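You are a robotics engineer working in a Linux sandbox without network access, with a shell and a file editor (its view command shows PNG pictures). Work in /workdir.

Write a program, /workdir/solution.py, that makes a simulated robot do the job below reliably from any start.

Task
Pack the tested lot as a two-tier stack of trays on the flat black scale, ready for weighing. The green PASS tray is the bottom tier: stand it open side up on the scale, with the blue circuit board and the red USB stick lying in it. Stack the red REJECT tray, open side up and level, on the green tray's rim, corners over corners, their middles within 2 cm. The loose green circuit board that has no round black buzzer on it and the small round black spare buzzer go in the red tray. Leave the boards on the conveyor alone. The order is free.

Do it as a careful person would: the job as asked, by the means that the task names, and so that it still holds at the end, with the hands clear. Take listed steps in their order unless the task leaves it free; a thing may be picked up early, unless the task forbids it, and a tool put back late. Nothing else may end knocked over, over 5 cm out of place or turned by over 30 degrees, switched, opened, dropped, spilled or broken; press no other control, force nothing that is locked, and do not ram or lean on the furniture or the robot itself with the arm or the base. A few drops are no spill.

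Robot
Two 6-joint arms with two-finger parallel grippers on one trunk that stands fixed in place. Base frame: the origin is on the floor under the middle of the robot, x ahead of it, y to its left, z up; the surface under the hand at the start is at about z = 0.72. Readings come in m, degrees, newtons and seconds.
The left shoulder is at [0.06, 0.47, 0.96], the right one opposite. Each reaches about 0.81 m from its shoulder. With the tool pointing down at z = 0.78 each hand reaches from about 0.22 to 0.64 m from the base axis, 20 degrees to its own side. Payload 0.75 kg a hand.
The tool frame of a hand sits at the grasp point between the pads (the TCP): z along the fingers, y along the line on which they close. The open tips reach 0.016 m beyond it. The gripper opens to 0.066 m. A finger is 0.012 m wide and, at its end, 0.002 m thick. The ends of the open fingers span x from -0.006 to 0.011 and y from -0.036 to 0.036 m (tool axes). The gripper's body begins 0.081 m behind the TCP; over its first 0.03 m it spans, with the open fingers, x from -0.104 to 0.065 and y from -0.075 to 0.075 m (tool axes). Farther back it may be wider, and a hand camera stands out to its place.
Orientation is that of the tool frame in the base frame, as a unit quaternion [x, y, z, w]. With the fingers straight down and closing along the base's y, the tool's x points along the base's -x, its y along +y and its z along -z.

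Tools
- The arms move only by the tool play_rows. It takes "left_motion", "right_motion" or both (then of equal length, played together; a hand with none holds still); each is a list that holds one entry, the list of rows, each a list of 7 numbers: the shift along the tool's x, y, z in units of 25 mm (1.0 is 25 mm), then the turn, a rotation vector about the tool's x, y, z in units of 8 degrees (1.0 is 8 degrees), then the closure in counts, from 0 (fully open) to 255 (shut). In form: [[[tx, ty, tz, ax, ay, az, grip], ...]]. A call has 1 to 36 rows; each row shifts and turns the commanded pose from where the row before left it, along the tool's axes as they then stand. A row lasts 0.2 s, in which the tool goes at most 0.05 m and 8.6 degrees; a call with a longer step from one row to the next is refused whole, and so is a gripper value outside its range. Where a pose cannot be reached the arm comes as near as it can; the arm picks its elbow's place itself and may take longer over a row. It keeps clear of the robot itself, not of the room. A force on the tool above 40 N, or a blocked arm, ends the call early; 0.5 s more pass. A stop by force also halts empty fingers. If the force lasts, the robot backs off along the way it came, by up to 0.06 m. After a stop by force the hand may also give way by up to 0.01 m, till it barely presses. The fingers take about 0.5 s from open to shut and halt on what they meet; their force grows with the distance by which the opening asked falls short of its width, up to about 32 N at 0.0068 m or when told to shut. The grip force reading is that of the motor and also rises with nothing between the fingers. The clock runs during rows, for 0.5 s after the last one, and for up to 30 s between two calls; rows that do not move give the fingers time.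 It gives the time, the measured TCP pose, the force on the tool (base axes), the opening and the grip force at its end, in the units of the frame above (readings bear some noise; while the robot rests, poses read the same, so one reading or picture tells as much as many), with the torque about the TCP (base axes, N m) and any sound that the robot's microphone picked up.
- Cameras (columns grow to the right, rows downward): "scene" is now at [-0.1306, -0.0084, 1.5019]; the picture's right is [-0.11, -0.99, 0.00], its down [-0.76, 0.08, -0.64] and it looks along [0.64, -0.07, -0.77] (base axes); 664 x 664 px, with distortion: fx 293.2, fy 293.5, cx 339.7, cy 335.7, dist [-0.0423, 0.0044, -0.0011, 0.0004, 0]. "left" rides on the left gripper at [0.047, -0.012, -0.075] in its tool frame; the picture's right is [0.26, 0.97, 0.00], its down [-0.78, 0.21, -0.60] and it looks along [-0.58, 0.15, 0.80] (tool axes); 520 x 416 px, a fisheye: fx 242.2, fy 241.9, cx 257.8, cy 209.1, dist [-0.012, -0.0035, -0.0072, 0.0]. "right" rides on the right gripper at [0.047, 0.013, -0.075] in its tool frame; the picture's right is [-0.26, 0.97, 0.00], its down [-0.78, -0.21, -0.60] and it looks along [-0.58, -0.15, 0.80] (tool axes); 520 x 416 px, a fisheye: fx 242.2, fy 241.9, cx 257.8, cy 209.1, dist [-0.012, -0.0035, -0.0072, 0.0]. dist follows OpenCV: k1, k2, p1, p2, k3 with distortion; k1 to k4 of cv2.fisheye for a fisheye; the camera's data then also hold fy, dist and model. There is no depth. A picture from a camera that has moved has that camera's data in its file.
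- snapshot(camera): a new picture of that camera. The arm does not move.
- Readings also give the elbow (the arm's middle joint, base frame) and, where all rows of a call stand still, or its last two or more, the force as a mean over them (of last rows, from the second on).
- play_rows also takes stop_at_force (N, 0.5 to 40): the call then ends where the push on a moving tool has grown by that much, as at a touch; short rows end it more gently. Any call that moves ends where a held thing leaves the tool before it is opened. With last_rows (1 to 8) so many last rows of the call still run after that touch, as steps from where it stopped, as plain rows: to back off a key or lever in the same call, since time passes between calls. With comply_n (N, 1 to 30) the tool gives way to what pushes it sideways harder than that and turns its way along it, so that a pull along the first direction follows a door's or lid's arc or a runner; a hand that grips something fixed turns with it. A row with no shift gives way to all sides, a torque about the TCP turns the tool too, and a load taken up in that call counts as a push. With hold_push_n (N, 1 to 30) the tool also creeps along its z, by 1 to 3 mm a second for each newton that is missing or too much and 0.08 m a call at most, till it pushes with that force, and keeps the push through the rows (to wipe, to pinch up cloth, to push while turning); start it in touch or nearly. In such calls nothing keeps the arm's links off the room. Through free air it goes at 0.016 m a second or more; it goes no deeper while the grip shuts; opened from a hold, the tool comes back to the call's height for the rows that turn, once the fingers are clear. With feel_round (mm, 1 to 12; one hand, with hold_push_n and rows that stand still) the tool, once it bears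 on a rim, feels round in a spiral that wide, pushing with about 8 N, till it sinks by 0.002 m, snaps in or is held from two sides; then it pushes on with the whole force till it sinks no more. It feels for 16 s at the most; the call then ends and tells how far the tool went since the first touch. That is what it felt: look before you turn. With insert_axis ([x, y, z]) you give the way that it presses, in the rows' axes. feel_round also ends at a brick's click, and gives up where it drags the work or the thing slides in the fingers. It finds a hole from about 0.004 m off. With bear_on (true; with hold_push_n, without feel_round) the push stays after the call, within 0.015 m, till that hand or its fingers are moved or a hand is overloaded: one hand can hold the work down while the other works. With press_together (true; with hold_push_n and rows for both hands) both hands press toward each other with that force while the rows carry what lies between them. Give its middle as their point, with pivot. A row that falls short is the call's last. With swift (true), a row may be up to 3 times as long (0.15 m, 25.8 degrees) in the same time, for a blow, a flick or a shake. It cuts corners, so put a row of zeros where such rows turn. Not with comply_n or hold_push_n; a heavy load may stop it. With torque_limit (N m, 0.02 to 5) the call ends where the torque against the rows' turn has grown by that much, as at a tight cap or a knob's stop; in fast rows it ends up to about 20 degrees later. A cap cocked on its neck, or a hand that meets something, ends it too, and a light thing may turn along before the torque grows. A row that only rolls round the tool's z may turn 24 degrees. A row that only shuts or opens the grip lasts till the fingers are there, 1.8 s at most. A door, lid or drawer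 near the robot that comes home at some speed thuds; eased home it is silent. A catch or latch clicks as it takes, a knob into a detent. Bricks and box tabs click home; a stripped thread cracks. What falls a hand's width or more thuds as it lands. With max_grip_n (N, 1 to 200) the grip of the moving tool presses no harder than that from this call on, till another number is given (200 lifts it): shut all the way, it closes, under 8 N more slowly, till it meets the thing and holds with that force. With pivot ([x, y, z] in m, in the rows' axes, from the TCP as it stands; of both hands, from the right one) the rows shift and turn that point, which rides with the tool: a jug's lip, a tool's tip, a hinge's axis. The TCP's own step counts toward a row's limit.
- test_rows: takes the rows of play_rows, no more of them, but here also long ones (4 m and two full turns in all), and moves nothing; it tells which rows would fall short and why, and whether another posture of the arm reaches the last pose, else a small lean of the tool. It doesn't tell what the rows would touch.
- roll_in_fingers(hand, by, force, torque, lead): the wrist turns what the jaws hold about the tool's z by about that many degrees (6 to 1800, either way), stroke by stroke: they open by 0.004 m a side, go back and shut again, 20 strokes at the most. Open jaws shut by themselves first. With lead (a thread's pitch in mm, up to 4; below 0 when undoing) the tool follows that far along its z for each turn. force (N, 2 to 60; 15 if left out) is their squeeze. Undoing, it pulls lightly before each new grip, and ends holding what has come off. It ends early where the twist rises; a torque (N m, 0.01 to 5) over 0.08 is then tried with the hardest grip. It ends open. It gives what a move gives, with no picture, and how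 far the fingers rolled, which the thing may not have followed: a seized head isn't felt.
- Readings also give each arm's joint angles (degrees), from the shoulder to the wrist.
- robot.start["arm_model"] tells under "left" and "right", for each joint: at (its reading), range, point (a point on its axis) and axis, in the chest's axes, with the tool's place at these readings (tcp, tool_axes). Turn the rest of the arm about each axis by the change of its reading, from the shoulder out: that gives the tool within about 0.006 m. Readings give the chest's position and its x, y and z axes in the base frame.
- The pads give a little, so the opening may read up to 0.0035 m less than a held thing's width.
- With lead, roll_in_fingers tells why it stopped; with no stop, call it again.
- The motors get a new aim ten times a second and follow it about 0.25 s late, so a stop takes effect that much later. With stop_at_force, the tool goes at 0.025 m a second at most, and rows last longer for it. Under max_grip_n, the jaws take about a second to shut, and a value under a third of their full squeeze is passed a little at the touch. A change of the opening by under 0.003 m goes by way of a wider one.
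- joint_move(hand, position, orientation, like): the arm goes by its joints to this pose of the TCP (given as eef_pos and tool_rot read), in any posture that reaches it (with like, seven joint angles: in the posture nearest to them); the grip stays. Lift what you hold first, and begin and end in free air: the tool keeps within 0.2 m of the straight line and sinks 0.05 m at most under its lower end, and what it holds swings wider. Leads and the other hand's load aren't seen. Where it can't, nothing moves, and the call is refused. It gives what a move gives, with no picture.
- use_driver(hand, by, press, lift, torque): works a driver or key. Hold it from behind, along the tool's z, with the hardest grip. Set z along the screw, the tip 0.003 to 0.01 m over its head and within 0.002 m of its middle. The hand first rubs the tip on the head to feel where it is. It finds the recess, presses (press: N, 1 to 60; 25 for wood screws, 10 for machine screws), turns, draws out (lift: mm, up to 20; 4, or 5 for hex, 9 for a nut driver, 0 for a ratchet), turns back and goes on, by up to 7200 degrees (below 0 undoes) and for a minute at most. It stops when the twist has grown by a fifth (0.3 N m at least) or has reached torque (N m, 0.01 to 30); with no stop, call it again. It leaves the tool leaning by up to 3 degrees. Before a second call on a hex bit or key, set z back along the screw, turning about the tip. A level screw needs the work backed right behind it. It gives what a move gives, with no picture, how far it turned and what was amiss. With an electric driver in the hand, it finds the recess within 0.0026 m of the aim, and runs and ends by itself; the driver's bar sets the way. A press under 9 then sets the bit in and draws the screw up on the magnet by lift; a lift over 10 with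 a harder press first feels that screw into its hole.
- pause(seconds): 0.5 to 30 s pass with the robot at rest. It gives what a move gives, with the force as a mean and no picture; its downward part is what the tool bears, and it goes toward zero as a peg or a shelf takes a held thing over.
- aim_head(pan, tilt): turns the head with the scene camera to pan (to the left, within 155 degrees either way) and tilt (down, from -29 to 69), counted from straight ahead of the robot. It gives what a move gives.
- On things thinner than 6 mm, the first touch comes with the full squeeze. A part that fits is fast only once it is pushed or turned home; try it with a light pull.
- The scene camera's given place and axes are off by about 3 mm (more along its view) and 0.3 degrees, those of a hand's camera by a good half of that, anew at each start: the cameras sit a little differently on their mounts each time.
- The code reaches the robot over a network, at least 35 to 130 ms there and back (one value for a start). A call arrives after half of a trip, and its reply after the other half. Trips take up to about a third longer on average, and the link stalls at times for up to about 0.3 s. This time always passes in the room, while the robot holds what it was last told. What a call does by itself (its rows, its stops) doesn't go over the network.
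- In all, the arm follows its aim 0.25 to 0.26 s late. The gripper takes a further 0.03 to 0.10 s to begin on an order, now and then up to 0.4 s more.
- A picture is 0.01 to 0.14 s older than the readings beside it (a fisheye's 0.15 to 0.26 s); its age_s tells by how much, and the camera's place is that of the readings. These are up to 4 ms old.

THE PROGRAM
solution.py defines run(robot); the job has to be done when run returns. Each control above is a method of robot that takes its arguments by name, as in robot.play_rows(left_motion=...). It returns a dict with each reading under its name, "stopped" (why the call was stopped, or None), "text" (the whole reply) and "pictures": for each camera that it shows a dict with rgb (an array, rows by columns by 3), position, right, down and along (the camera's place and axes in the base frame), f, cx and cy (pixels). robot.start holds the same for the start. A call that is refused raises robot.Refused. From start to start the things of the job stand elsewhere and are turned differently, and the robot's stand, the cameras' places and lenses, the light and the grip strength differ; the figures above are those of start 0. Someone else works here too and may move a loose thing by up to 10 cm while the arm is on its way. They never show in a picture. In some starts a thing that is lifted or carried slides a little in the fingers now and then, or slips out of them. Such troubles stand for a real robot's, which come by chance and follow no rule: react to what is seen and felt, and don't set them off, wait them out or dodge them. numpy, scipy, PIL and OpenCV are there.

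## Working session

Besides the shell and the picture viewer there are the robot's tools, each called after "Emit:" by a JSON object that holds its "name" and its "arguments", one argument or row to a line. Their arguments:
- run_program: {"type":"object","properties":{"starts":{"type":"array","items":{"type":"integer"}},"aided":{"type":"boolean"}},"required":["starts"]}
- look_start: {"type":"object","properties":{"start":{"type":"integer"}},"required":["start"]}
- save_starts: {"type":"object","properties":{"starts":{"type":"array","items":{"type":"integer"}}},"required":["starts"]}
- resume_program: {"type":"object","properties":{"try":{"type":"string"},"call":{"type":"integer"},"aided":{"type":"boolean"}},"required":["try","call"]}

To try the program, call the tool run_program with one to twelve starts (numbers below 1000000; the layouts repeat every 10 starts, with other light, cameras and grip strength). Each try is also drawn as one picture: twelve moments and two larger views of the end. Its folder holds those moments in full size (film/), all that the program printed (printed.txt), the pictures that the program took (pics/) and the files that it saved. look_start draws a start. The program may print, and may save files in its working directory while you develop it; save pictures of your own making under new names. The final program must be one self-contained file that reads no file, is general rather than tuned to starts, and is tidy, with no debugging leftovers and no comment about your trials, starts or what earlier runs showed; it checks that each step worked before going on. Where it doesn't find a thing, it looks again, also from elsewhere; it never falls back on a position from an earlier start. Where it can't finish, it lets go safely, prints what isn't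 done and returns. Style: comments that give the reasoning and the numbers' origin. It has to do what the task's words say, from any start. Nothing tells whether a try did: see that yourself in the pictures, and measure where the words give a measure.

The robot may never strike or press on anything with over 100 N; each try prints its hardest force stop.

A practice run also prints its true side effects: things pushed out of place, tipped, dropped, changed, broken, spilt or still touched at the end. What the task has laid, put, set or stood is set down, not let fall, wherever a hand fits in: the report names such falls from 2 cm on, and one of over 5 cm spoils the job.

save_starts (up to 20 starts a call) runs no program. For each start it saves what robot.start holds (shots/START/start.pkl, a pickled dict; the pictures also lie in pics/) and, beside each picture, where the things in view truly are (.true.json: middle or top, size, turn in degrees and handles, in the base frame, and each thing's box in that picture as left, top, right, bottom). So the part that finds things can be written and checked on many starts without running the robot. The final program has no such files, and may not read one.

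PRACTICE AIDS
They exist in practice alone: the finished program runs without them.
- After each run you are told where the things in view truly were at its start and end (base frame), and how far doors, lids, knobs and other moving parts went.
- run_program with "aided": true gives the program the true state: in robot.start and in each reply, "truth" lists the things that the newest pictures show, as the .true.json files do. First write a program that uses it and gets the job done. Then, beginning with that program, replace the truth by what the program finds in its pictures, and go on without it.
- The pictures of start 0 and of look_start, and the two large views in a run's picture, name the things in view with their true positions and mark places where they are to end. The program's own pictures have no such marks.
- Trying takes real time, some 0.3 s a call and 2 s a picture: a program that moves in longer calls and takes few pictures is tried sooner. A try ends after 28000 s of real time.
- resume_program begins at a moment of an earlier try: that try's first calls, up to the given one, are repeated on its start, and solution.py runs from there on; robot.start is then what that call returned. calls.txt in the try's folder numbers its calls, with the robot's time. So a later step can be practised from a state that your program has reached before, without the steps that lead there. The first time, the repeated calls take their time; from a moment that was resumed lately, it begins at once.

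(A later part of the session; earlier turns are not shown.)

```bash
cd /workdir && cat src/p4_arm.py
```

```text
# ---------------------------------------------------------------- arms

JOINTS = [0, 1, 3, 4, 5, 6]  # of the seven readings, the third belongs to no joint


class Chain:
    """An arm's kinematics, from robot.start["arm_model"]. Its joints are, in this order: waist,
    shoulder, elbow, forearm roll, wrist bend and wrist roll."""

    def __init__(self, model, chest):
        self.zero = np.array(model["at"])[JOINTS] * DEG
        # 5 degrees inside the ranges, and away from the straight elbow and the straight wrist,
        # near which the robot cannot follow its rows.
        self.low, self.high = np.array(model["range"])[JOINTS].T * DEG + [[5 * DEG], [-5 * DEG]]
        self.high[2], self.low[4] = 161 * DEG, 10 * DEG
        self.points = apply(chest, np.array(model["point"])[JOINTS])
        axes = np.array(model["axis"])[JOINTS] @ chest[:3, :3].T
        self.axes = axes / np.linalg.norm(axes, axis=1, keepdims=True)
        self.tool = chest @ pose(model["tcp"], orthonormal(np.transpose(model["tool_axes"])))
        self.shoulder = self.points[1]
        self.wrist = apply(inv(self.tool), self.points[4])

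    def forward(self, q):
        """Tool pose, Jacobian and a point on each joint's axis."""
        R, p, axes, points = np.eye(3), np.zeros(3), np.empty((6, 3)), np.empty((6, 3))
        for i, angle in enumerate(q - self.zero):
            axes[i], points[i] = R @ self.axes[i], R @ self.points[i] + p
            R = R @ turn(*self.axes[i] * angle)
            p = points[i] - R @ self.points[i]
        T = pose(p, R) @ self.tool
        return T, np.vstack([np.cross(axes, T[:3, 3] - points).T, axes.T]), points

    def solve(self, goal, q):
        """Newton's method from q, in steps short enough to keep its posture. Also tells whether it got there."""
        for _ in range(30):
            T, J, _ = self.forward(q)
            e = minus(goal, T)
            if np.abs(e).max() < 2e-5:
                return q, True
            step = np.linalg.solve(J.T @ J + 1e-6 * np.eye(6), J.T @ e)
            q = q + step * min(1, 0.4 / np.abs(step).max())
        return q, False

    def arm_vector(self, T):
        """From the shoulder to the wrist, with the tool at T."""
        return apply(T, self.wrist) - self.shoulder

    def angles(self, T, near=None):
        """Joint angles for a pose (elbow up, wrist bent down), or None where it is out of reach."""
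        v = self.arm_vector(T)
        if np.linalg.norm(v) > 0.603:  # upper arm and forearm make 0.606 m
            return None
        q = near
        if near is None:
            q = np.r_[np.arctan2(v[1], v[0]) * self.axes[0, 2], np.array([20, 95, 0, 65, 0]) * DEG]
            seed, J, _ = self.forward(q)
            q[5] = minus(T, seed)[3:] @ J[3:, 5]
        q, solved = self.solve(T, q)
        if near is None:
            q[5] = wrap(q[5])
        return q if solved and (q > self.low).all() and (q < self.high).all() else None

    def follow(self, path, q):
        """Joint angles along a path, going on from q; None if a part of it is out of reach."""
        angles = []
        for T in path:
            q = self.angles(T, q)
            if q is None:
                return None
            angles.append(q)
        return angles

    def strain(self, T, q):
        """How near a pose lies to the ends of the arm's reach; 1 is worth avoiding. The length
        weighs most: beyond 0.59 m the joints' friction alone can read as the 40 N that end a call."""
        over = [(np.linalg.norm(self.arm_vector(T)) - 0.570) / 0.008, (q[2] - 145 * DEG) / (6 * DEG),
                (30 * DEG - q[4]) / (8 * DEG), (abs(q[5]) - 140 * DEG) / (10 * DEG)]
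        return np.sum(np.maximum(over, 0) ** 2)


def eased(length):
    """Fractions of a way that is length steps long. They start and end gently, and as the middle
    ones are 1.3 times the mean, there are that many more of them."""
    n = int(np.ceil(1.3 * length + 1e-9))
    s = np.arange(1, n + 1) / n
    return s - 0.3 * np.sin(2 * np.pi * s) / (2 * np.pi)


def line(A, B, step, long_way=False):
    """Poses from A to B. The turn about the vertical is kept apart from the rest, so that what
    is held level stays level. A turn counts as the way that a point 0.22 m off, like the wrist, goes."""
    D = B[:3, :3] @ A[:3, :3].T
    yaw = np.arctan2(D[1, 0] - D[0, 1], D[0, 0] + D[1, 1])
    rest = Rotation.from_matrix(turn(z=-yaw) @ D).as_rotvec()
    if long_way:
        yaw -= np.copysign(2 * np.pi, yaw)
    shift = B[:3, 3] - A[:3, 3]
    length = max(np.linalg.norm(shift), np.hypot(yaw, np.linalg.norm(rest)) * 0.22) / step
    return [pose(A[:3, 3] + shift * k, turn(z=yaw * k) @ turn(*rest * k) @ A[:3, :3]) for k in eased(length)]


def hand_balls(gap):
    """Balls (x, y, z, radius in the tool frame) that fill the fingers, the body (given), the
    camera (given) and, last, the two that fill the wrist."""
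    half = gap / 2 / MM
    finger = [(x, half + r, z, r) for z, r, xs in [(14, 2, (-4, 6)), (5, 3, (-5, 7)), (-5, 4.5, (-6, 8)),
                                                   (-16, 6.5, (-7, 8)), (-30, 10, (-8, 9)), (-50, 15, (-12, 12))]
              for x in xs]
    body = [(x, y, -96, 15) for x in np.linspace(-89, 50, 7) for y in np.linspace(-60, 60, 6)]
    rest = [(47, 0, -80, 22), (0, 0, -150, 45), (0, 0, -200, 45)]
    return np.array(finger + [(x, -y, z, r) for x, y, z, r in finger] + body + rest) * MM


class Arm:
    """One arm with its gripper and camera. It has three poses: the one last commanded, the one
    read from the motors, which lags behind that, and the hand's true one. Goals are true poses."""

    def __init__(self, robot, side):
        start = robot.start
        self.robot, self.side = robot, side
        chest = pose(start["chest position"], np.transpose(start["chest axes"]))
        self.chain = Chain(start["arm_model"][side], chest)
        self.note(start)
        # The camera's place on the gripper is given, in mm. Its pictures report it with an offset of
        # up to 2.5 mm, which stays the same in the base frame however the hand turns (measured).
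        camera, rides = View(start["pictures"][side]).place, (47, 12.5 if side == "right" else -12.5, -75)
        self.mount = pose(np.array(rides) * MM, self.read[:3, :3].T @ camera[:3, :3])
        self.bias = (camera - self.read @ self.mount)[:3, 3]
        self.lens, self.gain = start["pictures"][side], white_balance(start["pictures"][side])
        self.command, self.grip = None, 0
        # The way each joint last went, and what its lag is beyond the model, for either way.
        self.way, self.trim = np.ones(6), np.zeros((2, 6))
        # The true pose against the one that is read.
        self.shift, self.twist = np.zeros(3), np.eye(3)

    def note(self, reply):
        """Take over the readings. The angles are solved for the pose, which is read more finely."""
        side = self.side
        self.read = pose(reply[side + "_eef_pos"], Rotation.from_quat(reply[side + "_tool_rot"]).as_matrix())
        self.joints = [float(angle) for angle in reply[side + "_joint angles"]]
        self.q = self.chain.solve(self.read, np.array(self.joints)[JOINTS] * DEG)[0]
        self.gap = reply[side + "_finger_gap"]

    @property
    def hand(self):
        """Where the hand truly is, as far as its camera has told."""
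        return pose(self.read[:3, 3] + self.shift, self.twist @ self.read[:3, :3])

    def as_read(self, T):
        """What the motors read when the hand is truly at T."""
        return pose(T[:3, 3] - self.shift, self.twist.T @ T[:3, :3])

    def correct(self, seen, known):
        """Take the hand to be where it must be for a thing seen at one pose to stand at the other."""
        hand = known @ inv(seen) @ self.hand
        self.shift, self.twist = hand[:3, 3] - self.read[:3, 3], hand[:3, :3] @ self.read[:3, :3].T

    def angles(self, T):
        return self.chain.angles(self.as_read(T))

    def within_reach(self, T):
        """T, drawn in towards the shoulder till the arm is no longer than 0.585 m (see Chain.strain)."""
        v = self.chain.arm_vector(self.as_read(T))
        share = np.sqrt(max(0.585 ** 2 - v[2] ** 2, 0)) / np.linalg.norm(v[:2])
        return pose(v * (1, 1, 0) * min(share - 1, 0)) @ T

    def balls(self, T, q, gap):
        """The hand and, last, four balls for the forearm, in the base frame."""
        local = hand_balls(gap)
        elbow, wrist = self.chain.forward(q)[2][[2, 4]]
        forearm = [np.r_[wrist + (elbow - wrist) * k, 35 * MM] for k in (0.2, 0.4, 0.6, 0.8)]
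        return np.vstack([np.column_stack([apply(T, local[:, :3]), local[:, 3]]), forearm])

    def view(self):
        """A new picture. The camera's place in it is a fresher reading than the last move's."""
        picture = self.robot.snapshot(camera=self.side)["pictures"][self.side]
        view = View(picture, self.gain)
        self.read = pose(-self.bias) @ view.place @ inv(self.mount)
        self.q = self.chain.solve(self.read, self.q)[0]
        view.place = self.hand @ self.mount
        view.blockers = [(self.hand, solid) for solid in finger_solids(self.gap, 3 * MM)]
        return view

    def lag(self, q, way):
        """How far the joints come to rest from their command: the arm's weight draws them down
        and friction holds them back. At the shoulder both grow with the reach (degrees, measured)."""
        reach = np.linalg.norm(self.chain.arm_vector(self.chain.forward(q)[0])[:2])
        weight = np.array([0, 4.0 * reach - 0.46, 0.28, 0, 0.1, 0])
        friction = np.array([0.15, 1.85 * reach + 0.35, 0.28, 0.2, 0.1, 0.15])
        return (weight - way * friction) * DEG + ((1 + way) * self.trim[0] + (1 - way) * self.trim[1]) / 2

    def resync(self):
        """Rows go on from the commanded pose, which is not known at first or after a stop.
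        joint_move sets it outright; 20 mm up is more than the arm sags, so the hand does not sink."""
        goal = raised(self.read, 20 * MM)
        try:
            self.note(self.robot.joint_move(hand=self.side, position=goal[:3, 3].tolist(), like=self.joints,
                                            orientation=Rotation.from_matrix(goal[:3, :3]).as_quat().tolist()))
        except self.robot.Refused:
            goal = self.chain.forward(self.q - self.lag(self.q, self.way))[0]
        self.command = goal

    def play(self, commands, still=0):
        """Command these poses, then stand for some rows. A row counts in 25 mm and 8 degrees, and
        may be 50 mm and 8.6 degrees long; a call takes 36 of them (given)."""
        if self.command is None:
            self.resync()
        rows = []
        for T in commands:
            local = inv(self.command) @ T
            rv = Rotation.from_matrix(local[:3, :3]).as_rotvec()
            n = int(np.ceil(max(np.linalg.norm(local[:3, 3]) / 0.048, np.linalg.norm(rv) / (8.3 * DEG), 1e-6)))
            for i in range(n):
                rows.append([*turn(*rv * -i / n) @ local[:3, 3] / n / 0.025, *rv / n / (8 * DEG), self.grip])
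            self.command = T
        rows += [[0] * 6 + [self.grip]] * still
        for i in range(0, len(rows), 36):
            try:
                reply = self.robot.play_rows(**{self.side + "_motion": [np.array(rows[i:i + 36], float).tolist()]})
            except self.robot.Refused as refusal:
                self.command = None
                raise Trouble("a move was refused: %s" % refusal)
            self.note(reply)
            if reply["stopped"]:
                self.command = None
                raise Trouble("a move was %s" % reply["stopped"])

    def run(self, angles, free=True):
        """Go through these joint angles, each commanded ahead by its lag, and come to rest."""
        commands, before = [], self.q
        for q in angles:
            self.way = np.where(np.abs(q - before) > 0.02 * DEG, np.sign(q - before), self.way)
            if not free:
                # Near a touch the shoulder counts as going down: a change of its way moves the command by 2 cm.
                self.way[1] = 1
            commands.append(self.chain.forward(q - self.lag(q, self.way))[0])
            before = q
        self.play(commands, still=2)
        if free:
            # In free air what is left over is lag, and trims the next command; that of the other
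            # way a little too, as a load adds to both. More than any lag means that the arm is caught.
            if np.abs(self.q - angles[-1]).max() > 4 * DEG:
                self.command = None
                raise Trouble("the %s arm did not get where it was sent" % self.side)
            self.trim += np.outer([1, 1], self.q - angles[-1]) * np.where([self.way > 0, self.way < 0], 1, 0.3)
            self.trim = np.clip(self.trim, -1.2 * DEG, 1.2 * DEG)

    def trace(self, path, free=True):
        angles = self.chain.follow([self.as_read(T) for T in path], self.q)
        if angles is None:
            raise Trouble("the %s arm cannot reach far enough" % self.side)
        self.run(angles, free)

    def move(self, goal, step=20 * MM, free=True):
        """Go straight to goal. A step takes 0.2 s (given), so 20 mm is 0.1 m a second."""
        self.trace(line(self.hand, goal, step), free)

    def swing(self, goal):
        """Go to goal by the joints, which cannot leave the arm's reach on the way. The steps are
        two thirds of what a row allows, since the way bends."""
        q = self.angles(goal)
        if q is None:
            raise Trouble("the %s arm cannot reach far enough" % self.side)
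        length = max(np.linalg.norm(goal[:3, 3] - self.hand[:3, 3]) / (33 * MM), np.abs(q - self.q).max() / (6 * DEG))
        self.run([self.q + (q - self.q) * k for k in eased(length)])

    def touch_down(self, goal, start, step=2.5 * MM, beyond=True):
        """Lower the hand to start over goal, and on in steps till it is held up, or is at goal
        and may not go beyond. Tells how far over goal it ends.

        The force reading is mostly friction, so the touch is told by the height: two steps bring
        the hand down by less than one. At about 1 N a millimetre the soft arm then presses with a
        few newtons, and a command in the middle of the shoulder's friction takes those off."""
        self.move(raised(goal, start), 12 * MM)
        height, over = min(start, self.hand[2, 3] - goal[2, 3]), []
        while height > -35 * MM:  # the goal may be wrong by as much as a tray is high
            height -= step
            self.move(raised(goal, height), free=False)
            over.append(self.hand[2, 3] - goal[2, 3])
            if (len(over) > 2 and over[-3] - over[-1] < 0.8 * step) or (not beyond and over[-1] < 1 * MM):
                pressing = self.command
                self.play([self.chain.forward(self.q - self.lag(self.q, np.array([0, -0.15, 0, 0, 0, 0])))[0]], still=1)
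                if self.grip < 255 and self.hand[2, 3] - goal[2, 3] > over[-1] + 1.5 * MM:
                    self.play([pressing], still=2)  # that has lifted the open fingers off what they are to grip
                return over[-1]
        raise Trouble("the %s hand met nothing where it should" % self.side)

    def set_gap(self, gap):
        """Open or shut the fingers; 0 is the full grip."""
        self.grip = int(np.clip(255 * (1 - gap / FULL_GAP), 0, 255))
        self.play([], still=2)
```

```bash
cd /workdir && cat src/p5_bench.py src/p6_plan.py
```

```text
# ---------------------------------------------------------------- what stands where

# Boxes to keep out of. The robot's stand differs by 5 cm ahead and sideways, so each box is drawn
# where its fixture comes nearest. Parts may lie close to the rear ones, which are therefore shifted
# by as much as the conveyor's front is seen to stand from FRONT.
STAND_PLAY = 0.05
DECK = ((-0.2, -0.7, 0.0), (0.18, 0.7, 0.855))       # what the robot's shoulders stand on
FRAME = ((0.22, -0.62, 0.0), (0.75, -0.51, 1.11))    # the guard at the bench's right end
POST = ((0.63, -0.62, 0.0), (0.75, -0.51, 1.40))     # its far post
CONVEYOR = ((0.65, -0.55, 0.0), (0.72, 0.27, 0.815))
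MACHINE = ((0.70, -0.55, 0.0), (1.00, 0.90, 0.93))   # the test station behind the conveyor
PANEL = ((0.52, 0.225, 0.0), (0.75, 0.80, 0.80))     # the controls, with their buttons
NEAR, REAR = (DECK, FRAME, POST), (CONVEYOR, MACHINE, PANEL)
FRONT = np.array([0.652, -0.166, TABLE])
# The bench between these. The boards with a buzzer ride on the conveyor, which is left out of the
# search, so the green board that is found here is the loose one.
BENCH_MIDDLE, BENCH_SPAN = (0.45, 0.04), (0.22, 0.53)
# How far a hand's camera and the scene camera may disagree about a place. The scene camera is off
# by up to 10 mm on the bench, and a hand by up to 15 mm (measured). A tilt of the hand that has
# not been taken out adds as much again: 6 degrees (given) over the 0.25 m from which it looks.
LEVEL_ERROR, TILTED_ERROR = 25 * MM, 50 * MM


class Bench:
    """What is known of the things, and how pictures bring it up to date."""

    def __init__(self):
        self.front, self.rear = Front("conveyor's front", "blue", (740, 4, 95, 0, 95)), np.eye(4)
        self.scale = Scale("scale", "dark", (220, 170, 18, 0, 18))
        self.green = Tray("green tray", "green", (160, 120, 35, 0, 35))
        self.red = Tray("red tray", "red", (160, 120, 35, 0, 35))
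        self.blue = Board("blue board", "blue", (94, 62, 12, 3.5, 5))
        self.board = Board("green board", "green", (94, 62, 12, 3.5, 5))
        # The stick's second shape is that on its narrow side, where it may land after a slip.
        self.stick = Stick("USB stick", "red", (43.5, 18, 9, 2.5, 6.5), (43.5, 9, 18, 2.5, 15.5))
        self.buzzer = Buzzer("buzzer", "dark", (12.6, 12.6, 10, 0, 10))
        self.parts = [self.blue, self.board, self.stick, self.buzzer]
        # Large before small: each is found first, and then kept from passing for those after it.
        self.things = [self.scale, self.green, self.red] + self.parts
        # Where each thing goes. Of those that are ready, the first in this order is taken.
        self.homes = {self.buzzer: self.red, self.green: self.scale, self.stick: self.green,
                      self.blue: self.green, self.red: self.green, self.board: self.red}
        self.misses = []  # (thing, pose) where the scene camera saw a part and a hand did not get it

    def todo(self):
        return [thing for thing, home in self.homes.items() if thing.holder is not home]

    def ready(self, thing):
        """Whether its home is in place; the red tray, as a lid, also waits for what goes under it.
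        Parts that lie where the stack is to be built are packed first, wherever their trays stand."""
        if self.green.holder is None and self.scale.pose is not None:
            loose = [t for t in self.parts if t.holder is None and t.pose is not None]
            on_scale = [t for t in loose if any(self.scale.covers(c, -10 * MM) for c in apply(t.pose, t.corners))]
            if on_scale:
                return thing in on_scale
            # Up to 60 mm behind the scale, the stack would hide the buzzer and be in the hand's way.
            if thing is self.buzzer and thing in loose and self.scale.covers(thing.pose[:3, 3] - (60 * MM, 0, 0)):
                return True
        first = [self.homes[thing]] + [self.stick, self.blue] * (thing is self.red)
        return not set(first) & set(self.todo())

    def others(self, thing=None):
        """The things whose place is known, but for this one and what it holds."""
        return [t for t in self.things if t.pose is not None and (thing is None or thing not in (t, t.holder))]

    def room(self, thing):
        """What the hand that takes a thing must keep clear of."""
        return Room(self.rear, [t for t in self.others() if t is not thing])

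    def spots(self, thing):
        """Where a thing may go, in its home's frame."""
        home = self.homes[thing]
        if thing is self.green:
            # The pan's middle lies 18 mm beyond the scale's, away from the tare button. 12 mm is
            # well on the pan and spares the arms some reach.
            far = np.sign(home.pose[0, 0])
            return [flat(far * 12 * MM, 0, home.size[2], yaw) for yaw in (np.pi / 2, -np.pi / 2)]
        if thing is self.red:
            return [flat(0, 0, home.size[2], yaw) for yaw in (0, np.pi)]

        # A tray takes a board and a small part, each at its own end of the 154 x 114 mm floor.
        mate = next(t for t in self.parts if self.homes[t] is home and t is not thing)
        end = np.sign(mate.seat[0, 3]) if mate.holder is home else 0
        if isinstance(thing, Board):
            # As near the middle as 9 mm from its mate allows, and at least 7 mm from the wall.
            xs = (-23 * MM, 23 * MM)
            if end:
                near = (end * apply(mate.seat, mate.rim[0])[:, 0]).min()
                xs = [-end * np.clip(thing.size[0] / 2 + 9 * MM - near, 0, 23 * MM)]
            return [flat(x, 0, WALL, yaw) for x in xs for yaw in (0, np.pi)]
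        # The right end if both are free, as far from the wall as leaves the board its room.
        end = -end or -np.sign(home.pose[1, 0])
        x, turns = (44, (90, -90)) if thing is self.stick else (41, range(0, 360, 30))
        return [flat(end * x * MM, y * MM, WALL, yaw * DEG) for y in (0, -12, 12) for yaw in turns]

    def masked(self, view, thing):
        """The view, without what other things hide or could pass off as this one."""
        masked = copy.copy(view)
        masked.blockers = list(view.blockers)
        if isinstance(thing, (Stick, Buzzer)):
            # The panel has small red and black buttons.
            masked.blockers.append((self.rear, Solid(box(*PANEL), 15 * MM)))
        for other in self.others(thing):
            if other in self.parts and self.things.index(other) > self.things.index(thing):
                continue
            if other in self.parts or other.colour == thing.colour:
                # All of it, unless it is in the tier below the one that is looked into.
                if not (thing.holder is self.red and other.pose[2, 3] < self.red.pose[2, 3] - 10 * MM):
                    masked.blockers.append((other.pose, Solid(other.corners, 4 * MM)))
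            elif isinstance(other, Tray) and not (thing.aslant or other is thing.holder or thing is self.red):
                # Only its walls, and not for what may stand on them or is known to lie between them.
                masked.blockers += [(other.pose, Solid(box(*wall), 1 * MM)) for wall in other.blocks()]
        return masked

    def floor(self, thing, eye, point):
        """The height at which a thing stands that is seen from eye in the direction of point: in or
        on a tray, on the scale or on the bench. A part that seems less than 20 mm in on a top more
        likely lies beside it; a tray that seems 20 mm out is too wide to stand beside it."""
        for holder in (self.red, self.green, self.scale):
            if holder.pose is None or self.things.index(holder) >= self.things.index(thing):
                continue
            inside = isinstance(holder, Tray) and thing in self.parts
            z = holder.pose[2, 3] + (WALL if inside else holder.size[2])
            middle = eye + (point - eye) * (z + thing.outline_z.mean() - eye[2]) / (point[2] - eye[2])
            if holder.covers(middle, 0 if inside else -20 * MM if thing in self.parts else 20 * MM):
                return z
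        return TABLE

    def floor_under(self, thing, point):
        return self.floor(thing, point + (0, 0, 1), point)

    def floors(self, thing, point):
        """The heights at which a thing may have come to lie near a point; a large one also on a rim."""
        near = point + np.array(list(itertools.product((-0.09, 0, 0.09), (-0.09, 0, 0.09), [0])))
        rims = {tray.pose[2, 3] + tray.size[2] for tray in self.others(thing)
                if thing.aslant and isinstance(tray, Tray) and tray.covers(point, 0.06)}
        return rims | {self.floor_under(thing, p) for p in near}

    def spot(self, view, thing, middle, span, base, sigma):
        """The best fit of a thing in a view, on whatever it stands; None if there is none."""
        view = self.masked(view, thing)
        for fit in find(view, thing, middle, span, base, sigma):
            point = apply(fit.pose, (0, 0, thing.outline_z.mean()))
            z = self.floor(thing, view.place[:3, 3], point)
            if abs(z - base) > 10 * MM and not thing.aslant:
                fit = (find(view, thing, point[:2], (0.06, 0.06), z, sigma) + [fit])[0]
            # What the scene camera sees where a hand has twice got nothing is something else.
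            if sigma is HAND_SIGMA or sum(t is thing and apart(T, fit.pose) < 15 * MM for t, T in self.misses) < 2:
                return fit
        return None

    def refit(self, view, thing, guess, sigma=HAND_SIGMA, least=0.6):
        """The thing's pose close to a guess, from a view that may show only a part of it; of a
        tray, the share least of what shows has to fit. The guess itself if too little is in view
        to tell; None if the thing is not there."""
        view, tray, enough = self.masked(view, thing), isinstance(thing, Tray), min(len(thing.rim[0]) / 4, 15)
        fit = fit_outline(view, thing, guess if tray else search_near(view, thing, guess, 10 * MM)[1], sigma)
        if fit.shown < enough:
            return guess
        # A label's edge can pass for a wall's, and two walls fit at any height. So unless all of a tray
        # fits, it is sought as far round, up and down as a hand may be off. Its colour decides, or,
        # where too little of that is in view to count, the nearness to the guess.
        if tray and fit.share < 0.95:
            starts = [raised(guess, dz) for dz in np.arange(-30, 31, 10) * MM if abs(dz) < 6 * sigma[2]]
            others = [fit_outline(view, thing, search_near(view, thing, T, TILTED_ERROR)[1], sigma) for T in starts]
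            fit = max([fit] + [other for other in others if other.share > 0.8 and other.count >= enough],
                      key=lambda fit: max(search_near(view, thing, fit.pose, 0, [0])[0], thing.faint) * fit.share ** 2
                      / (1 + np.sum(((fit.pose - guess)[:3, 3] / TILTED_ERROR) ** 2)))
        return fit.pose if fit.share > (least if tray else thing.least) else None

    def stands(self, view):
        """Whether the scene camera shows the stack where a hand left it; its place is noted anew.
        Only a strip of the green tray shows; 16 mm leaves that some error within the task's 20 mm."""
        green, red = self.green, self.red
        T = self.refit(view, red, red.pose, SCENE_SIGMA)
        if T is None or apart(T, red.pose) > TILTED_ERROR:
            return False
        view, below = copy.copy(view), levelled(T @ inv(red.seat), green.pose[2, 3])
        view.blockers = view.blockers + [(T, Solid(red.corners))]
        if apart(T, search_near(view, green, below, 40 * MM, [0])[1]) > 16 * MM:
            return False
        green.put(below, green.holder)
        return True

    def survey(self, view):
        """Find the scale, the trays and all that is not yet packed in the scene camera's view.
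        What is astray is left to the hands' cameras, which can tell a slant."""
        middle, span = FRONT[:2] + STAND_PLAY / 2, np.full(2, 2 * STAND_PLAY)
        score, T = search(view, self.front, middle, span, TABLE, self.front.cell, [90 * DEG])[0]
        if score > self.front.faint:
            self.rear = pose(T[:3, 3] - FRONT)
        # The fixtures are masked where they are farthest, so as to hide nothing on the bench.
        view.blockers = [(pose((STAND_PLAY, STAND_PLAY * (fixture is PANEL), 0)), Solid(box(*fixture)))
                         for fixture in REAR]
        scale, green, red = self.scale, self.green, self.red
        if red.holder is green and not self.stands(view):
            red.lose()
        covered = red.holder is green or (red.astray and green.pose is not None and green.covers(red.pose[:3, 3], 0.08))
        for thing in self.things:
            if thing in self.parts:
                hidden = thing.holder is not None
            else:
                hidden = covered or (thing is scale and green.astray)
            if hidden or thing.astray:
                continue
            fit = self.spot(view, thing, BENCH_MIDDLE, BENCH_SPAN, TABLE, SCENE_SIGMA)
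            # A tray on the scale hides its far edge, and a fit may then slide by 20 mm along the
            # rest. So the scale keeps its place, unless it shows well somewhere else.
            if thing is scale and scale.pose is not None and fit is not None and (
                    apart(fit.pose, scale.pose) < 30 * MM or fit.score < 2 * scale.faint):
                continue
            if fit is not None:
                thing.put(thing.turned_like(levelled(fit.pose), thing.pose), thing.holder)
            elif thing.pose is not None and thing in self.parts:
                thing.lose()
        if scale.pose is None or green.pose is None or green.astray or (covered and green.holder is scale):
            return
        # Within these bounds the green tray rests firmly on the pan, clear of the tare button.
        off = minus(green.pose, scale.pose @ self.spots(green)[0])
        square = np.linalg.norm(off[:3]) < 12 * MM and abs(wrap(off[5], np.pi)) < 8 * DEG
        green.put(green.pose, scale if square else None)

    def sight(self, view, thing, middle):
        """The best fit of a thing round a point in a hand's view; None if there is none.
        Someone may have moved it by 10 cm (given), and the hand's error comes on top of that."""
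        lost = thing.astray or thing.pose is None
        shapes, bases = (thing.shapes, self.floors(thing, middle)) if lost else ([thing.shape], [middle[2]])
        best, lies = None, thing.shape
        for shape, base in itertools.product(shapes, bases):
            thing.take_shape(shape)
            fit = self.spot(view, thing, middle[:2], (0.13, 0.13), base, HAND_SIGMA)
            if fit is not None and (best is None or fit.score > best.score):
                best, lies = fit, shape
        thing.take_shape(lies)
        return best

    def see(self, arm, thing, view):
        """Look for a thing round where it should be, and tell whether it is there.
        A clear view of a tray corrects the hand's pose; any other view corrects the thing's."""
        before = thing.pose
        fit = self.sight(view, thing, before[:3, 3])
        if fit is None:
            return False
        T = thing.turned_like(fit.pose, before)
        # An uncorrected hand may be off by 6 degrees and more (given), a corrected one by about 2.
        level = tilt_of(T) < (4 if thing.aslant else 9) * DEG
        sure = fit.share > 0.85 and fit.spread[3:5].max() < 2 * DEG
        if isinstance(thing, Tray) and level and sure and not thing.astray:
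            # The tray is level, so the tilt that shows is the camera's and is taken out about the camera.
            eye = view.place[:3, 3]
            known = pose(eye, levelled(T)[:3, :3] @ T[:3, :3].T) @ pose(-eye) @ T
            known = levelled(known, self.floor(thing, eye, apply(known, (0, 0, thing.outline_z.mean()))))
            # As far as the hand's own error can explain the rest, the tray is where the scene
            # camera saw it. Beyond that it has been moved, and only its height and level are known.
            if apart(known, before) < LEVEL_ERROR and abs(minus(known, before)[5]) < 9 * DEG:
                known = levelled(before, known[2, 3])
            arm.correct(T, known)
            view.place, T = arm.hand @ arm.mount, known
        elif level:
            T = levelled(T)
        thing.put(T, thing.holder)
        if thing.astray and isinstance(thing, Board):
            thing.note_side(view)
        return True

    def lies_in(self, arm, thing, view):
        """Whether the view shows a part down in its tray, with every corner between the walls and
        under the rim; it is noted either way. One that is already packed may also be out of sight."""
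        home, packed = self.homes[thing], thing.holder is not None
        thing.put(thing.pose, home)
        if self.see(arm, thing, view):
            corners = apply(thing.seat, thing.corners)
            inside = (np.abs(corners) < home.size * (0.5, 0.5, 1) + (4 * MM, 4 * MM, 0)).all()
        else:
            inside = packed and self.masked(view, thing).shows(apply(thing.pose, thing.corners)).mean() < 0.6
        if inside:
            thing.seat, thing.astray = levelled(thing.seat, WALL), False
        else:
            thing.lose()
        return inside


# ---------------------------------------------------------------- planning
# Costs are squares of a shortfall over its scale, so that about 1 means "worth avoiding".

LOOK_HEIGHT = 90 * MM  # from this far over its grip a part shows whole between the open fingers


class Room:
    """The fixtures, the rear ones with their shift, and some things as boxes to keep clear of;
    solid counts a tray's inside too."""

    def __init__(self, shift, things, solid=False):
        boxes = [(np.eye(4), *fixture) for fixture in NEAR] + [(inv(shift), *fixture) for fixture in REAR]
        for thing in things:
            boxes += [(inv(thing.pose), *b) for b in (Thing.blocks(thing) if solid else thing.blocks())]
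        self.back, self.low, self.high = (np.array(column) for column in zip(*boxes))

    def clearance(self, balls):
        """The least gap between the balls and the boxes; below 0 where they overlap."""
        local = np.einsum("bij,pj->pbi", self.back[:, :3, :3], balls[:, :3]) + self.back[:, :3, 3]
        out = np.maximum(self.low - local, local - self.high)
        distance = np.linalg.norm(np.maximum(out, 0), axis=-1) + np.minimum(out.max(-1), 0)
        return (distance.min(1) - balls[:, 3]).min()


class Plan:
    """Which arm takes a thing, by which grip (the hand in the thing's frame), and to which spot."""

    def __init__(self, arm, thing, grip, opening, home, spot):
        self.arm, self.thing, self.grip, self.opening, self.home, self.spot = arm, thing, grip, opening, home, spot

    @property
    def target(self):
        return self.home.pose @ self.spot

    @property
    def held(self):
        """Where the thing is while the hand holds it."""
        return self.arm.hand @ inv(self.grip)


def awkwardness(arm, T, gap, room, lift):
    """The cost of having the hand at T and at lift over it, and the joint angles at T.
    These are None where it cannot be done."""
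    q, over = arm.angles(T), raised(T, lift)
    high = None if q is None else arm.chain.angles(arm.as_read(over), q)
    if high is None:
        return np.inf, None
    balls = arm.balls(T, q, gap)
    fingers, body = balls[balls[:, 3] <= 10 * MM], balls[balls[:, 3] > 10 * MM]
    clear = min(room.clearance(balls), room.clearance(arm.balls(over, high, FULL_GAP)),
                (body[:, 2] - body[:, 3]).min() - TABLE - 10 * MM)
    # The balls stand out from the body by about 10 mm, and from the fingers by 2 mm.
    if clear < -10 * MM or room.clearance(fingers) < -2 * MM:
        return np.inf, None
    strain = max(arm.chain.strain(arm.as_read(T), q), arm.chain.strain(arm.as_read(over), high))
    return strain + (max(15 * MM - clear, 0) / (5 * MM)) ** 2, q


def make_plan(bench, arms, thing, failed=()):
    """The arm, the grip and the spot that keep farthest from limits and obstacles at both ends;
    None if there are none. Upright grips come first, and grips unlike those that have failed."""
    home, room, picks, plans = bench.homes[thing], bench.room(thing), [], []
    for arm, grip, opening in itertools.product(arms, thing.grips(), thing.openings):
        cost, q = awkwardness(arm, thing.pose @ grip, opening, room, LOOK_HEIGHT)
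        if q is not None:
            lean, roll = np.arccos(-grip[2, 2]), abs(grip[2, 1])
            cost += (lean / (14 * DEG)) ** 2 + roll / (3 * DEG) + (thing.openings[0] - opening) / (2 * MM)
            cost += 3 * sum(old is not None and old.arm is arm and old.thing is thing and
                            np.linalg.norm(minus(old.grip, grip)[3:]) < 40 * DEG for old in failed)
            picks.append((cost, arm, grip, opening, q))

    for cost, arm, grip, opening, q in sorted(picks, key=lambda pick: pick[0]):
        if len(plans) > 5 and cost > sorted(p[0] for p in plans)[5]:
            break  # the far end only adds to a cost, so no later grip gets among the best six
        for spot in bench.spots(thing):
            final = home.pose @ spot @ grip
            # There the fingers are a little open, and come from over a tray's rim.
            extra, end = awkwardness(arm, final, thing.thickness[1] + 4 * MM, room, 70 * MM)
            if thing is bench.red:
                # Held by the wall on its own side, 78 mm out, it leaves the other hand room to watch.
                extra += (78 * MM - (final - home.pose)[1, 3] * np.sign(arm.chain.shoulder[1])) / (15 * MM)
            if end is not None:
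                winding = 0.4 * abs(end[5] - q[5]) + 0.1 * abs(q[5])
                plans.append((cost + extra + winding, Plan(arm, thing, grip, opening, home, spot), q))

    ranked = sorted(plans, key=lambda p: p[0])
    return next((plan for _, plan, q in ranked if way(bench, plan, thing.pose, plan.target, q)), None)


def way(bench, plan, start, end, q):
    """Hand poses that carry a thing from start to over end; None if the arm cannot follow them.
    It keeps 20 mm from what lies between and goes no higher, so that a slip is only a short fall."""
    arm, thing, grip = plan.arm, plan.thing, plan.grip
    room = Room(bench.rear, bench.others(thing), solid=True)
    # A load may hang 14 mm lower than thought: it draws the arm down, and tips by degrees in the fingers.
    under = np.column_stack([thing.rim[0] - (0, 0, 14 * MM), np.zeros(len(thing.rim[0]))])
    shape = np.vstack([under, [np.r_[apply(grip, b[:3]), b[3]] for b in hand_balls(thing.thickness[1])[:-2]]])
    for long_way in (False, True):  # the wrist's range may only allow the turn the other way round
        path = [levelled(start, TABLE)] + line(levelled(start, TABLE), levelled(end, TABLE), 22 * MM, long_way)
        lifts = np.full(len(path), 38 * MM)  # the least clears any part; 0.12 m clears the stack
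        for i, T in enumerate(path):
            while lifts[i] < 0.12 and room.clearance(
                    np.column_stack([apply(raised(T, lifts[i]), shape[:, :3]), shape[:, 3]])) < 20 * MM:
                lifts[i] += 4 * MM
        lifts[0] = max(lifts[0], start[2, 3] - TABLE)
        # The arm trails by a row (given), so a height is kept a step before and after, and then ramps off.
        steps = np.arange(len(path))
        lifts = (lifts - 18 * MM * np.maximum(np.abs(steps - steps[:, None]) - 1, 0)).max(1)
        path = [raised(T, lift) @ grip for T, lift in zip(path, lifts)]
        path = line(start @ grip, path[0], 12 * MM) + path[1:]
        if arm.chain.follow([arm.as_read(T) for T in path], q) is not None:
            return path
    return None


def vantage(bench, arm, eyes, aim, targets, like=None, beside=None):
    """A hand pose with the camera at one of eyes, best the first, that shows most of the targets.
    The hand stays turned much as in the pose like, and clear of the balls beside."""
    room, best = Room(bench.rear, bench.others(), solid=True), (np.inf, None)
    # The fingers fill the lower part of the picture, so the camera nods to put aim above its middle.
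    for eye, spin, nod in itertools.product(eyes, np.arange(0, 360, 20) * DEG, np.array([10, 20, 30]) * DEG):
        along = (aim - eye) / np.linalg.norm(aim - eye)
        right = np.cross(along, (np.cos(spin), np.sin(spin), 0))
        right /= np.linalg.norm(right)
        camera = pose(eye, np.column_stack([right, np.cross(along, right), along]) @ turn(x=-nod))
        T = camera @ inv(arm.mount)
        q = arm.angles(T)
        if q is None:
            continue
        view, balls = View(arm.lens, place=camera), arm.balls(T, q, FULL_GAP)
        view.blockers = [(T, solid) for solid in finger_solids(FULL_GAP, 5 * MM)]
        # The hand may not be corrected yet, which takes 30 mm off its room.
        clear = min(room.clearance(balls) - 30 * MM, np.inf if beside is None else between(balls, beside))
        cost = (30 * (1 - view.shows(targets).mean()) + np.linalg.norm(eye - eyes[0]) / (10 * MM)
                + arm.chain.strain(arm.as_read(T), q) + 0.3 * abs(q[5]) + (max(40 * MM - clear, 0) / (10 * MM)) ** 2)
        if like is not None:
            cost += np.linalg.norm(minus(T, like)[3:]) / (30 * DEG)
        if clear > 0 and cost < best[0]:
            best = cost, T
    if best[1] is None:
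        raise Trouble("the %s hand cannot get a view" % arm.side)
    return best[1]
```

```bash
cd /workdir && cat src/p7_job.py
```

```text
# ---------------------------------------------------------------- the job

# Out of the scene camera's view of the bench and of the other arm's way, inside the guard at the right.
PARKED = {"left": pose((0.30, 0.44, 0.99), down(np.pi)), "right": pose((0.30, -0.37, 0.99), down(np.pi))}
TRAVEL_Z = 0.87  # the finger tips clear the stack, which ends at 0.808 m, by 45 mm
TRIES = 6        # for one thing; the whole job may meet four times as many troubles


class Job:
    def __init__(self, robot):
        self.robot, self.bench = robot, Bench()
        self.arms = [Arm(robot, "left"), Arm(robot, "right")]
        self.gain = white_balance(robot.start["pictures"]["scene"])
        self.plan = None  # of the step in hand
        self.load = None  # the same, while the fingers hold its thing
        self.failed = []  # for each trouble so far, the plan of its step or None

    def other(self, arm):
        return self.arms[arm is self.arms[0]]

    def travel(self, arm, goal):
        """Take the empty hand to goal: up, across over everything on the bench, and down."""
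        if arm.hand[2, 3] < TRAVEL_Z - 10 * MM:
            arm.move(arm.within_reach(raised(arm.hand, TRAVEL_Z - arm.hand[2, 3])))
        arm.grip = 0
        if goal[2, 3] < TRAVEL_Z:
            arm.swing(arm.within_reach(raised(goal, TRAVEL_Z - goal[2, 3])))
            arm.move(goal)
        else:
            arm.swing(goal)

    def park(self, arm):
        if np.abs(minus(arm.hand, PARKED[arm.side])[:3]).max() > 30 * MM:
            self.travel(arm, PARKED[arm.side])

    def survey(self):
        for arm in self.arms:
            self.park(arm)
        self.bench.survey(View(self.robot.snapshot(camera="scene")["pictures"]["scene"], self.gain))

    def seek(self, thing):
        """Look for a thing with the hands' cameras: where it last was, then all over the bench.
        The places lie closer together than the 0.26 m that one look searches."""
        bench = self.bench
        aims = [] if thing.pose is None else [thing.pose[:3, 3]]
        for aim in aims + [np.array([x, y, TABLE]) for y in (-0.12, 0.12, -0.33, 0.34) for x in (0.36, 0.5)]:
            arm = self.arms[bool(aim[1] < 0)]
            self.park(self.other(arm))
            eyes = [aim + (-back, 0, 0.25) for back in (0.02, 0.08, 0.14)]
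            with contextlib.suppress(Trouble):  # then it looks from where it is
                self.travel(arm, vantage(bench, arm, eyes, aim, aim + box((-0.1, -0.12, 0), (0.1, 0.12, 0))))
            fit = bench.sight(arm.view(), thing, aim)
            if fit is not None and fit.share > 0.7:  # it may be anywhere, so the match has to be good
                break
        else:
            thing.put(None)
            thing.astray = False
            raise Trouble("the %s is nowhere to be seen" % thing.name)
        T = fit.pose if thing.aslant else levelled(fit.pose, bench.floor(thing, arm.hand[:3, 3], fit.pose[:3, 3]))
        thing.put(thing.turned_like(T, thing.pose))
        home = bench.homes.get(thing)
        if thing in bench.parts and home.pose is not None and home.covers(T[:3, 3]):
            with contextlib.suppress(Trouble):  # if it does not lie in there well, it is picked up again
                self.check(arm, home, arm.hand, thing)
        self.park(arm)

    def give_up_on(self, thing, why):
        if thing in self.bench.parts:
            self.bench.misses.append((thing, thing.pose))
        raise Trouble(why)

    def look(self, arm, thing, view=None):
        if not self.bench.see(arm, thing, view or arm.view()):
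            self.give_up_on(thing, "the %s is not where it was seen" % thing.name)

    def choose(self, thing):
        self.plan = make_plan(self.bench, self.arms, thing, self.failed)
        if self.plan is None:
            self.give_up_on(thing, "no arm can take the %s to the %s" % (thing.name, self.bench.homes[thing].name))
        return self.plan

    def check(self, arm, tray, like, *more):
        """Look into a tray, with the hand turned much as in the pose like, so that the correction
        it gives holds there. From 0.2 m right above, all four walls show between the fingers."""
        middle = apply(tray.pose, (0, 0, 20 * MM))
        near = arm.chain.shoulder - middle
        near *= (1, 1, 0) / np.linalg.norm(near[:2])
        eyes = [middle + near * shift + (0, 0, 0.2) for shift in (0, 0.03, 0.06)]
        rim = apply(raised(tray.pose, tray.size[2]), tray.rim[0])
        self.travel(arm, vantage(self.bench, arm, eyes, middle, rim, like=like))
        self.contents(arm, tray, *more)

    def contents(self, arm, tray, *more):
        """See that the tray stands where it should, with all that it should hold so far, and more."""
        view = arm.view()
        self.look(arm, tray, view)
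        if tray.astray:
            return
        for thing in self.bench.parts:
            if (thing in more or thing.holder is tray) and not self.bench.lies_in(arm, thing, view):
                raise Trouble("the %s does not lie in the %s" % (thing.name, tray.name))

    def approach(self, thing):
        """Close in on a thing till two looks in a row show it at one place, the last from just
        over it: someone may move it while the hand is on its way. Gives the plan that fits there."""
        bench, used = self.bench, None
        plan = self.choose(thing)
        for _ in range(TRIES):
            arm, planned = plan.arm, thing.pose
            if used not in (None, arm):
                self.park(used)
            if isinstance(thing, Tray):
                self.check(arm, thing, thing.pose @ plan.grip)
            else:
                if used is not arm:
                    self.check(arm, plan.home, plan.target @ plan.grip)
                self.travel(arm, raised(thing.pose @ plan.grip, LOOK_HEIGHT))
                self.look(arm, thing)
            used = arm
            room, goal = bench.room(thing), thing.pose @ plan.grip
            # A plan seeks 15 mm of room, so it holds for a thing that lies that far from where it was thought.
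            if (apart(thing.pose, planned) > 15 * MM or plan.opening not in thing.openings
                    or awkwardness(arm, goal, plan.opening, room, LOOK_HEIGHT)[1] is None
                    or not way(bench, plan, thing.pose, plan.target, None)):
                plan = self.choose(thing)
                continue
            if isinstance(thing, Tray):
                self.travel(arm, raised(goal, 70 * MM))
            # The last look is from as low as the wide open fingers can go: the lower, the less an
            # error in the hand's tilt matters.
            stops = [raised(goal, z * MM) for z in (35, 50, 70)]
            arm.move(next((T for T in stops if room.clearance(arm.balls(T, arm.q, FULL_GAP)) > 6 * MM), stops[-1]))
            T = bench.refit(arm.view(), thing, thing.pose)
            if T is not None and apart(T, thing.pose) < 14 * MM:
                thing.put(T if tilt_of(thing.pose) > 1 * DEG else levelled(T))
                return plan
        raise Trouble("the %s does not lie still" % thing.name)

    def straddle(self, plan):
        """With the open finger tips down, see that the buzzer stands between the pads' middles, and
        aim anew till it does. They are 12 mm wide (given), and their edges would squeeze it out."""
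        arm, thing = plan.arm, plan.thing
        for _ in range(TRIES):
            view, middle = arm.view(), levelled(plan.held)
            T = self.bench.refit(view, thing, middle)
            if T is None:
                break
            # It is too small for a picture to tell its distance well, but the touch has told that.
            off, sight = (T - middle)[:3, 3], (T - view.place)[:3, 3]
            off -= sight * off[2] / sight[2]
            thing.put(pose(off) @ middle)
            if (np.abs(off @ arm.hand[:3, :2]) < (2.5 * MM, 5 * MM)).all():
                return
            arm.move(raised(thing.pose @ plan.grip, 30 * MM))
            arm.touch_down(thing.pose @ plan.grip, 14 * MM)
        raise Trouble("the fingers do not get round the buzzer")

    def pick(self, thing):
        """Grip a thing. The parts are so flat that the finger tips first feel for what they lie on."""
        plan = self.approach(thing)
        arm, goal = plan.arm, thing.pose @ plan.grip
        arm.set_gap(plan.opening)
        if isinstance(thing, Tray):
            arm.move(raised(goal, 26 * MM))  # the tips are just over the rim
            arm.move(goal, 8 * MM, free=False)
        else:
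            arm.touch_down(goal, 14 * MM, beyond=not thing.aslant)  # what leans would give way unfelt
        if arm.hand[2, 3] - goal[2, 3] > 16 * MM:  # more than the hand's height can be wrong
            raise Trouble("the fingers came down on top of the %s" % thing.name)
        if isinstance(thing, Buzzer):
            self.straddle(plan)
        self.load = plan
        arm.set_gap(0)
        if not thing.thickness[0] < arm.gap < thing.thickness[1]:
            self.load = None
            raise Trouble("the fingers missed the %s" % thing.name)
        plan.grip = inv(thing.pose) @ arm.hand
        return plan

    def carry(self, plan, end):
        """Take what is held to over the pose end."""
        path = way(self.bench, plan, plan.held, end, plan.arm.q)
        if path is None:
            raise Trouble("there is no way to carry the %s" % plan.thing.name)
        plan.arm.trace(path)
        if plan.arm.gap < plan.thing.thickness[0]:
            raise Trouble("the %s slipped out" % plan.thing.name)

    def release(self, arm):
        """Open by 4 mm a side, which keeps the fingers off the walls, and rise over a tray's 35 mm."""
        self.load = None
        arm.set_gap(arm.gap + 8 * MM)
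        arm.move(raised(arm.hand, 45 * MM), 10 * MM)

    def lay(self, thing):
        """Put a thing on the scale or in its tray. A part is checked there at once; the green tray
        is checked by the next survey, which sees it together with the scale."""
        bench, plan = self.bench, self.pick(thing)
        arm, home = plan.arm, plan.home
        self.carry(plan, plan.target)

        # One picture shows how the thing now sits in the fingers, and the tray under it.
        view = arm.view()
        held = bench.refit(view, thing, plan.held)
        if held is not None:
            plan.grip = inv(held) @ arm.hand
        if home is not bench.scale:
            view.blockers.append((plan.held, Solid(thing.corners, 8 * MM)))
            T = bench.refit(view, home, home.pose)
            if T is None:  # the tray has been moved; all of it shows from higher up
                arm.move(raised(arm.hand, 60 * MM))
                self.look(arm, home)
                self.carry(plan, plan.target)
            else:
                home.put(levelled(T, home.pose[2, 3]), home.holder)

        # Line up over the rim, and go down in stages: each one trims the arm's lag for the next.
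        goal = plan.target @ plan.grip
        arm.move(raised(goal, arm.hand[2, 3] - goal[2, 3] - 5 * MM))
        arm.move(raised(goal, 24 * MM), 12 * MM)
        if arm.touch_down(goal, 12 * MM) > 16 * MM:
            raise Trouble("something is in the way of the %s" % thing.name)
        thing.put(plan.target)
        thing.astray = False
        self.release(arm)

        if home is not bench.scale:
            twist = arm.twist
            self.check(arm, home, plan.target @ plan.grip, thing)
            # The check takes the tray for level, so a top tier that has tipped shows as a jump in
            # the hand's correction. With one side down in the green tray it would lean by 11 degrees.
            if home is bench.red and tilt_of(pose(R=arm.twist @ twist.T)) > 4 * DEG:
                home.lose()
                raise Trouble("the red tray has tipped")

    def post(self, plan, watcher):
        """A pose from which the free hand's camera looks down on both rims, clear of the other hand.
        An outline is fitted best from inside its walls, so the first choice is 8 mm inside the near one."""
        arm, green, final = plan.arm, plan.home, plan.target @ plan.grip
        middle, side = green.pose[:3, 3], np.sign(watcher.chain.shoulder[1])
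        rims = np.vstack([apply(raised(green.pose, z), green.rim[0]) for z in (35 * MM, 100 * MM)])
        beside = np.vstack([arm.balls(raised(final, z), arm.q, 20 * MM)[:-4] for z in (0, 30 * MM, 60 * MM)])
        eyes = [middle + (0, side * y, z) for y in (0.072, 0.12) for z in (0.28, 0.24)]
        return vantage(self.bench, watcher, eyes, middle + (0, 0, 50 * MM), rims, beside=beside)

    def watch(self, plan, watcher):
        """The watching camera's view, without the hand that holds the red tray."""
        arm, view = plan.arm, watcher.view()
        body = Solid(box((-0.104, -0.075, -0.25), (0.065, 0.075, -0.081)), 8 * MM)  # the gripper's (given)
        view.blockers += [(arm.hand, solid) for solid in finger_solids(arm.gap, 10 * MM) + [body]]
        return view

    def offset(self, plan, watcher, guess):
        """How far the watching camera sees the red tray from its place; this corrects the grip too.
        That camera has not moved since it saw the green tray, so its own error cancels. The height
        matters here, so three walls or more have to fit."""
        T = self.bench.refit(self.watch(plan, watcher), plan.thing, guess, least=0.85)
        if T is None:
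            raise Trouble("the red tray is not to be seen over the green one")
        plan.grip = inv(T) @ plan.arm.hand
        return minus(T, plan.target)

    def lift_off(self, plan, watcher):
        """Lift the red tray off again, and see whether it has dragged the green one along. Held 30 mm
        off towards a corner it shows two walls of that, which are enough as their height is known."""
        arm, green = plan.arm, plan.home
        arm.move(raised(arm.hand, 20 * MM), 8 * MM)
        arm.move(pose((-30 * MM, 30 * MM * np.sign(arm.chain.shoulder[1]), 0)) @ arm.hand, 12 * MM)
        view = self.watch(plan, watcher)
        view.blockers.append((plan.held, Solid(plan.thing.corners, 6 * MM)))
        T = self.bench.refit(view, green, green.pose, SCENE_SIGMA)
        if T is None:
            raise Trouble("the green tray is not to be seen under the red one")
        green.put(levelled(T, green.pose[2, 3]), green.holder)
        arm.move(raised(plan.target, 20 * MM) @ plan.grip, 12 * MM)

    def stack(self):
        """Set the red tray on the green one's rim, guided by the free hand's camera."""
        bench = self.bench
        green, red, plan = bench.green, bench.red, self.pick(bench.red)
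        arm, watcher = plan.arm, self.other(plan.arm)
        if apart(plan.held, green.pose) < 0.14:  # it hides the green tray, so it is taken aside first
            self.carry(plan, pose((0, 0.2 * np.sign(arm.chain.shoulder[1]), 0)) @ plan.target)
            red.put(levelled(plan.held, TABLE))
        self.travel(watcher, self.post(plan, watcher))
        surveyed = green.pose
        self.contents(watcher, green)
        if apart(green.pose, surveyed) > TILTED_ERROR:
            green.put(green.pose)
            raise Trouble("the green tray has been moved on the scale")
        self.carry(plan, plan.target)

        self.offset(plan, watcher, plan.held)
        # The tray stands if two opposite walls of 3 mm bear it. So it is set down, and lifted and
        # aimed anew, till one pair is met within 1.8 mm and the other is about met too.
        aim = np.zeros(6)
        for tries_left in reversed(range(7)):
            for height in (17 * MM, 11 * MM):
                arm.move(raised(plus(plan.target, aim), height) @ plan.grip, 12 * MM)
                self.offset(plan, watcher, plan.held)
            arm.touch_down(plus(plan.target, aim) @ plan.grip, 8 * MM, 2 * MM)
            off = self.offset(plan, watcher, plan.held)
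            walls = np.abs(off[:3] @ green.pose[:3, :2]) + abs(off[5]) * green.size[1::-1] / 4
            if not tries_left or (off[2] < 2.5 * MM and walls.min() < 1.8 * MM and walls.max() < 3.5 * MM):
                break
            aim[:2] -= 0.5 * np.clip(off[:2], -3 * MM, 3 * MM)  # half, as a part of the miss is chance
            self.lift_off(plan, watcher)

        # It counts as stacked only once it is seen to stand by itself, well within the task's 20 mm.
        red.lose(plan.target)
        self.release(arm)
        self.park(arm)
        off = self.offset(plan, watcher, plan.target)
        red.put(plus(plan.target, off))
        if np.abs(off[:3]).max() > 8 * MM or abs(off[5]) > 5 * DEG or tilt_of(red.pose) > 2.5 * DEG:
            raise Trouble("the red tray does not stand squarely on the green one")
        red.put(levelled(red.pose, plan.target[2, 3]), green)
        red.astray = False

    def recover(self):
        """Set down what is still held, where it came from or else where it is, and free the hands."""
        plan = self.load
        if plan is not None:
            arm, thing = plan.arm, plan.thing
            if arm.gap > thing.thickness[0]:
                self.park(self.other(arm))
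                with contextlib.suppress(Trouble):
                    if apart(plan.held, thing.pose) > 10 * MM:
                        self.carry(plan, thing.pose)
                goal = levelled(plan.held, TABLE) @ plan.grip
                with contextlib.suppress(Trouble):
                    arm.touch_down(goal, max(arm.hand[2, 3] - goal[2, 3] - 10 * MM, 0), 4 * MM)
            thing.lose(levelled(plan.held, self.bench.floor_under(thing, plan.held[:3, 3])))
            self.load = None
        for arm in self.arms:
            if arm.grip == 255:
                self.release(arm)

    def bring(self, thing):
        """One step of the job."""
        for needed in (self.bench.homes[thing], thing):
            if needed.pose is None or needed.astray:
                self.seek(needed)
        if thing not in self.bench.todo():
            return  # it was found lying in its tray
        if thing is self.bench.red:
            self.stack()
        else:
            self.lay(thing)

    def work(self):
        """Do step after step till a survey, with both hands parked, leaves nothing that can be done."""
        self.robot.aim_head(pan=0, tilt=55)  # the middle of the bench, from the head
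        for arm in self.arms:
            arm.resync()
        tries = collections.Counter()
        while len(self.failed) < 4 * TRIES:
            self.plan = None
            try:
                self.recover()
                self.survey()
                ready = [t for t in self.bench.todo() if tries[t] < TRIES and self.bench.ready(t)]
                if not ready:
                    return
                # After two tries at a thing the others go first; they may be what hides it.
                thing = min(ready, key=lambda t: tries[t] // 2)
                tries[thing] += 1
                self.bring(thing)
            except Trouble as trouble:
                print("Trying again, as %s." % trouble)
                self.failed.append(self.plan)
        with contextlib.suppress(Trouble):
            self.recover()
            self.survey()


def run(robot):
    job = Job(robot)
    job.work()
    for thing in job.bench.todo():
        where = "on" if isinstance(thing, Tray) else "in"
        print("Not done: putting the %s %s the %s." % (thing.name, where, job.bench.homes[thing].name))
```

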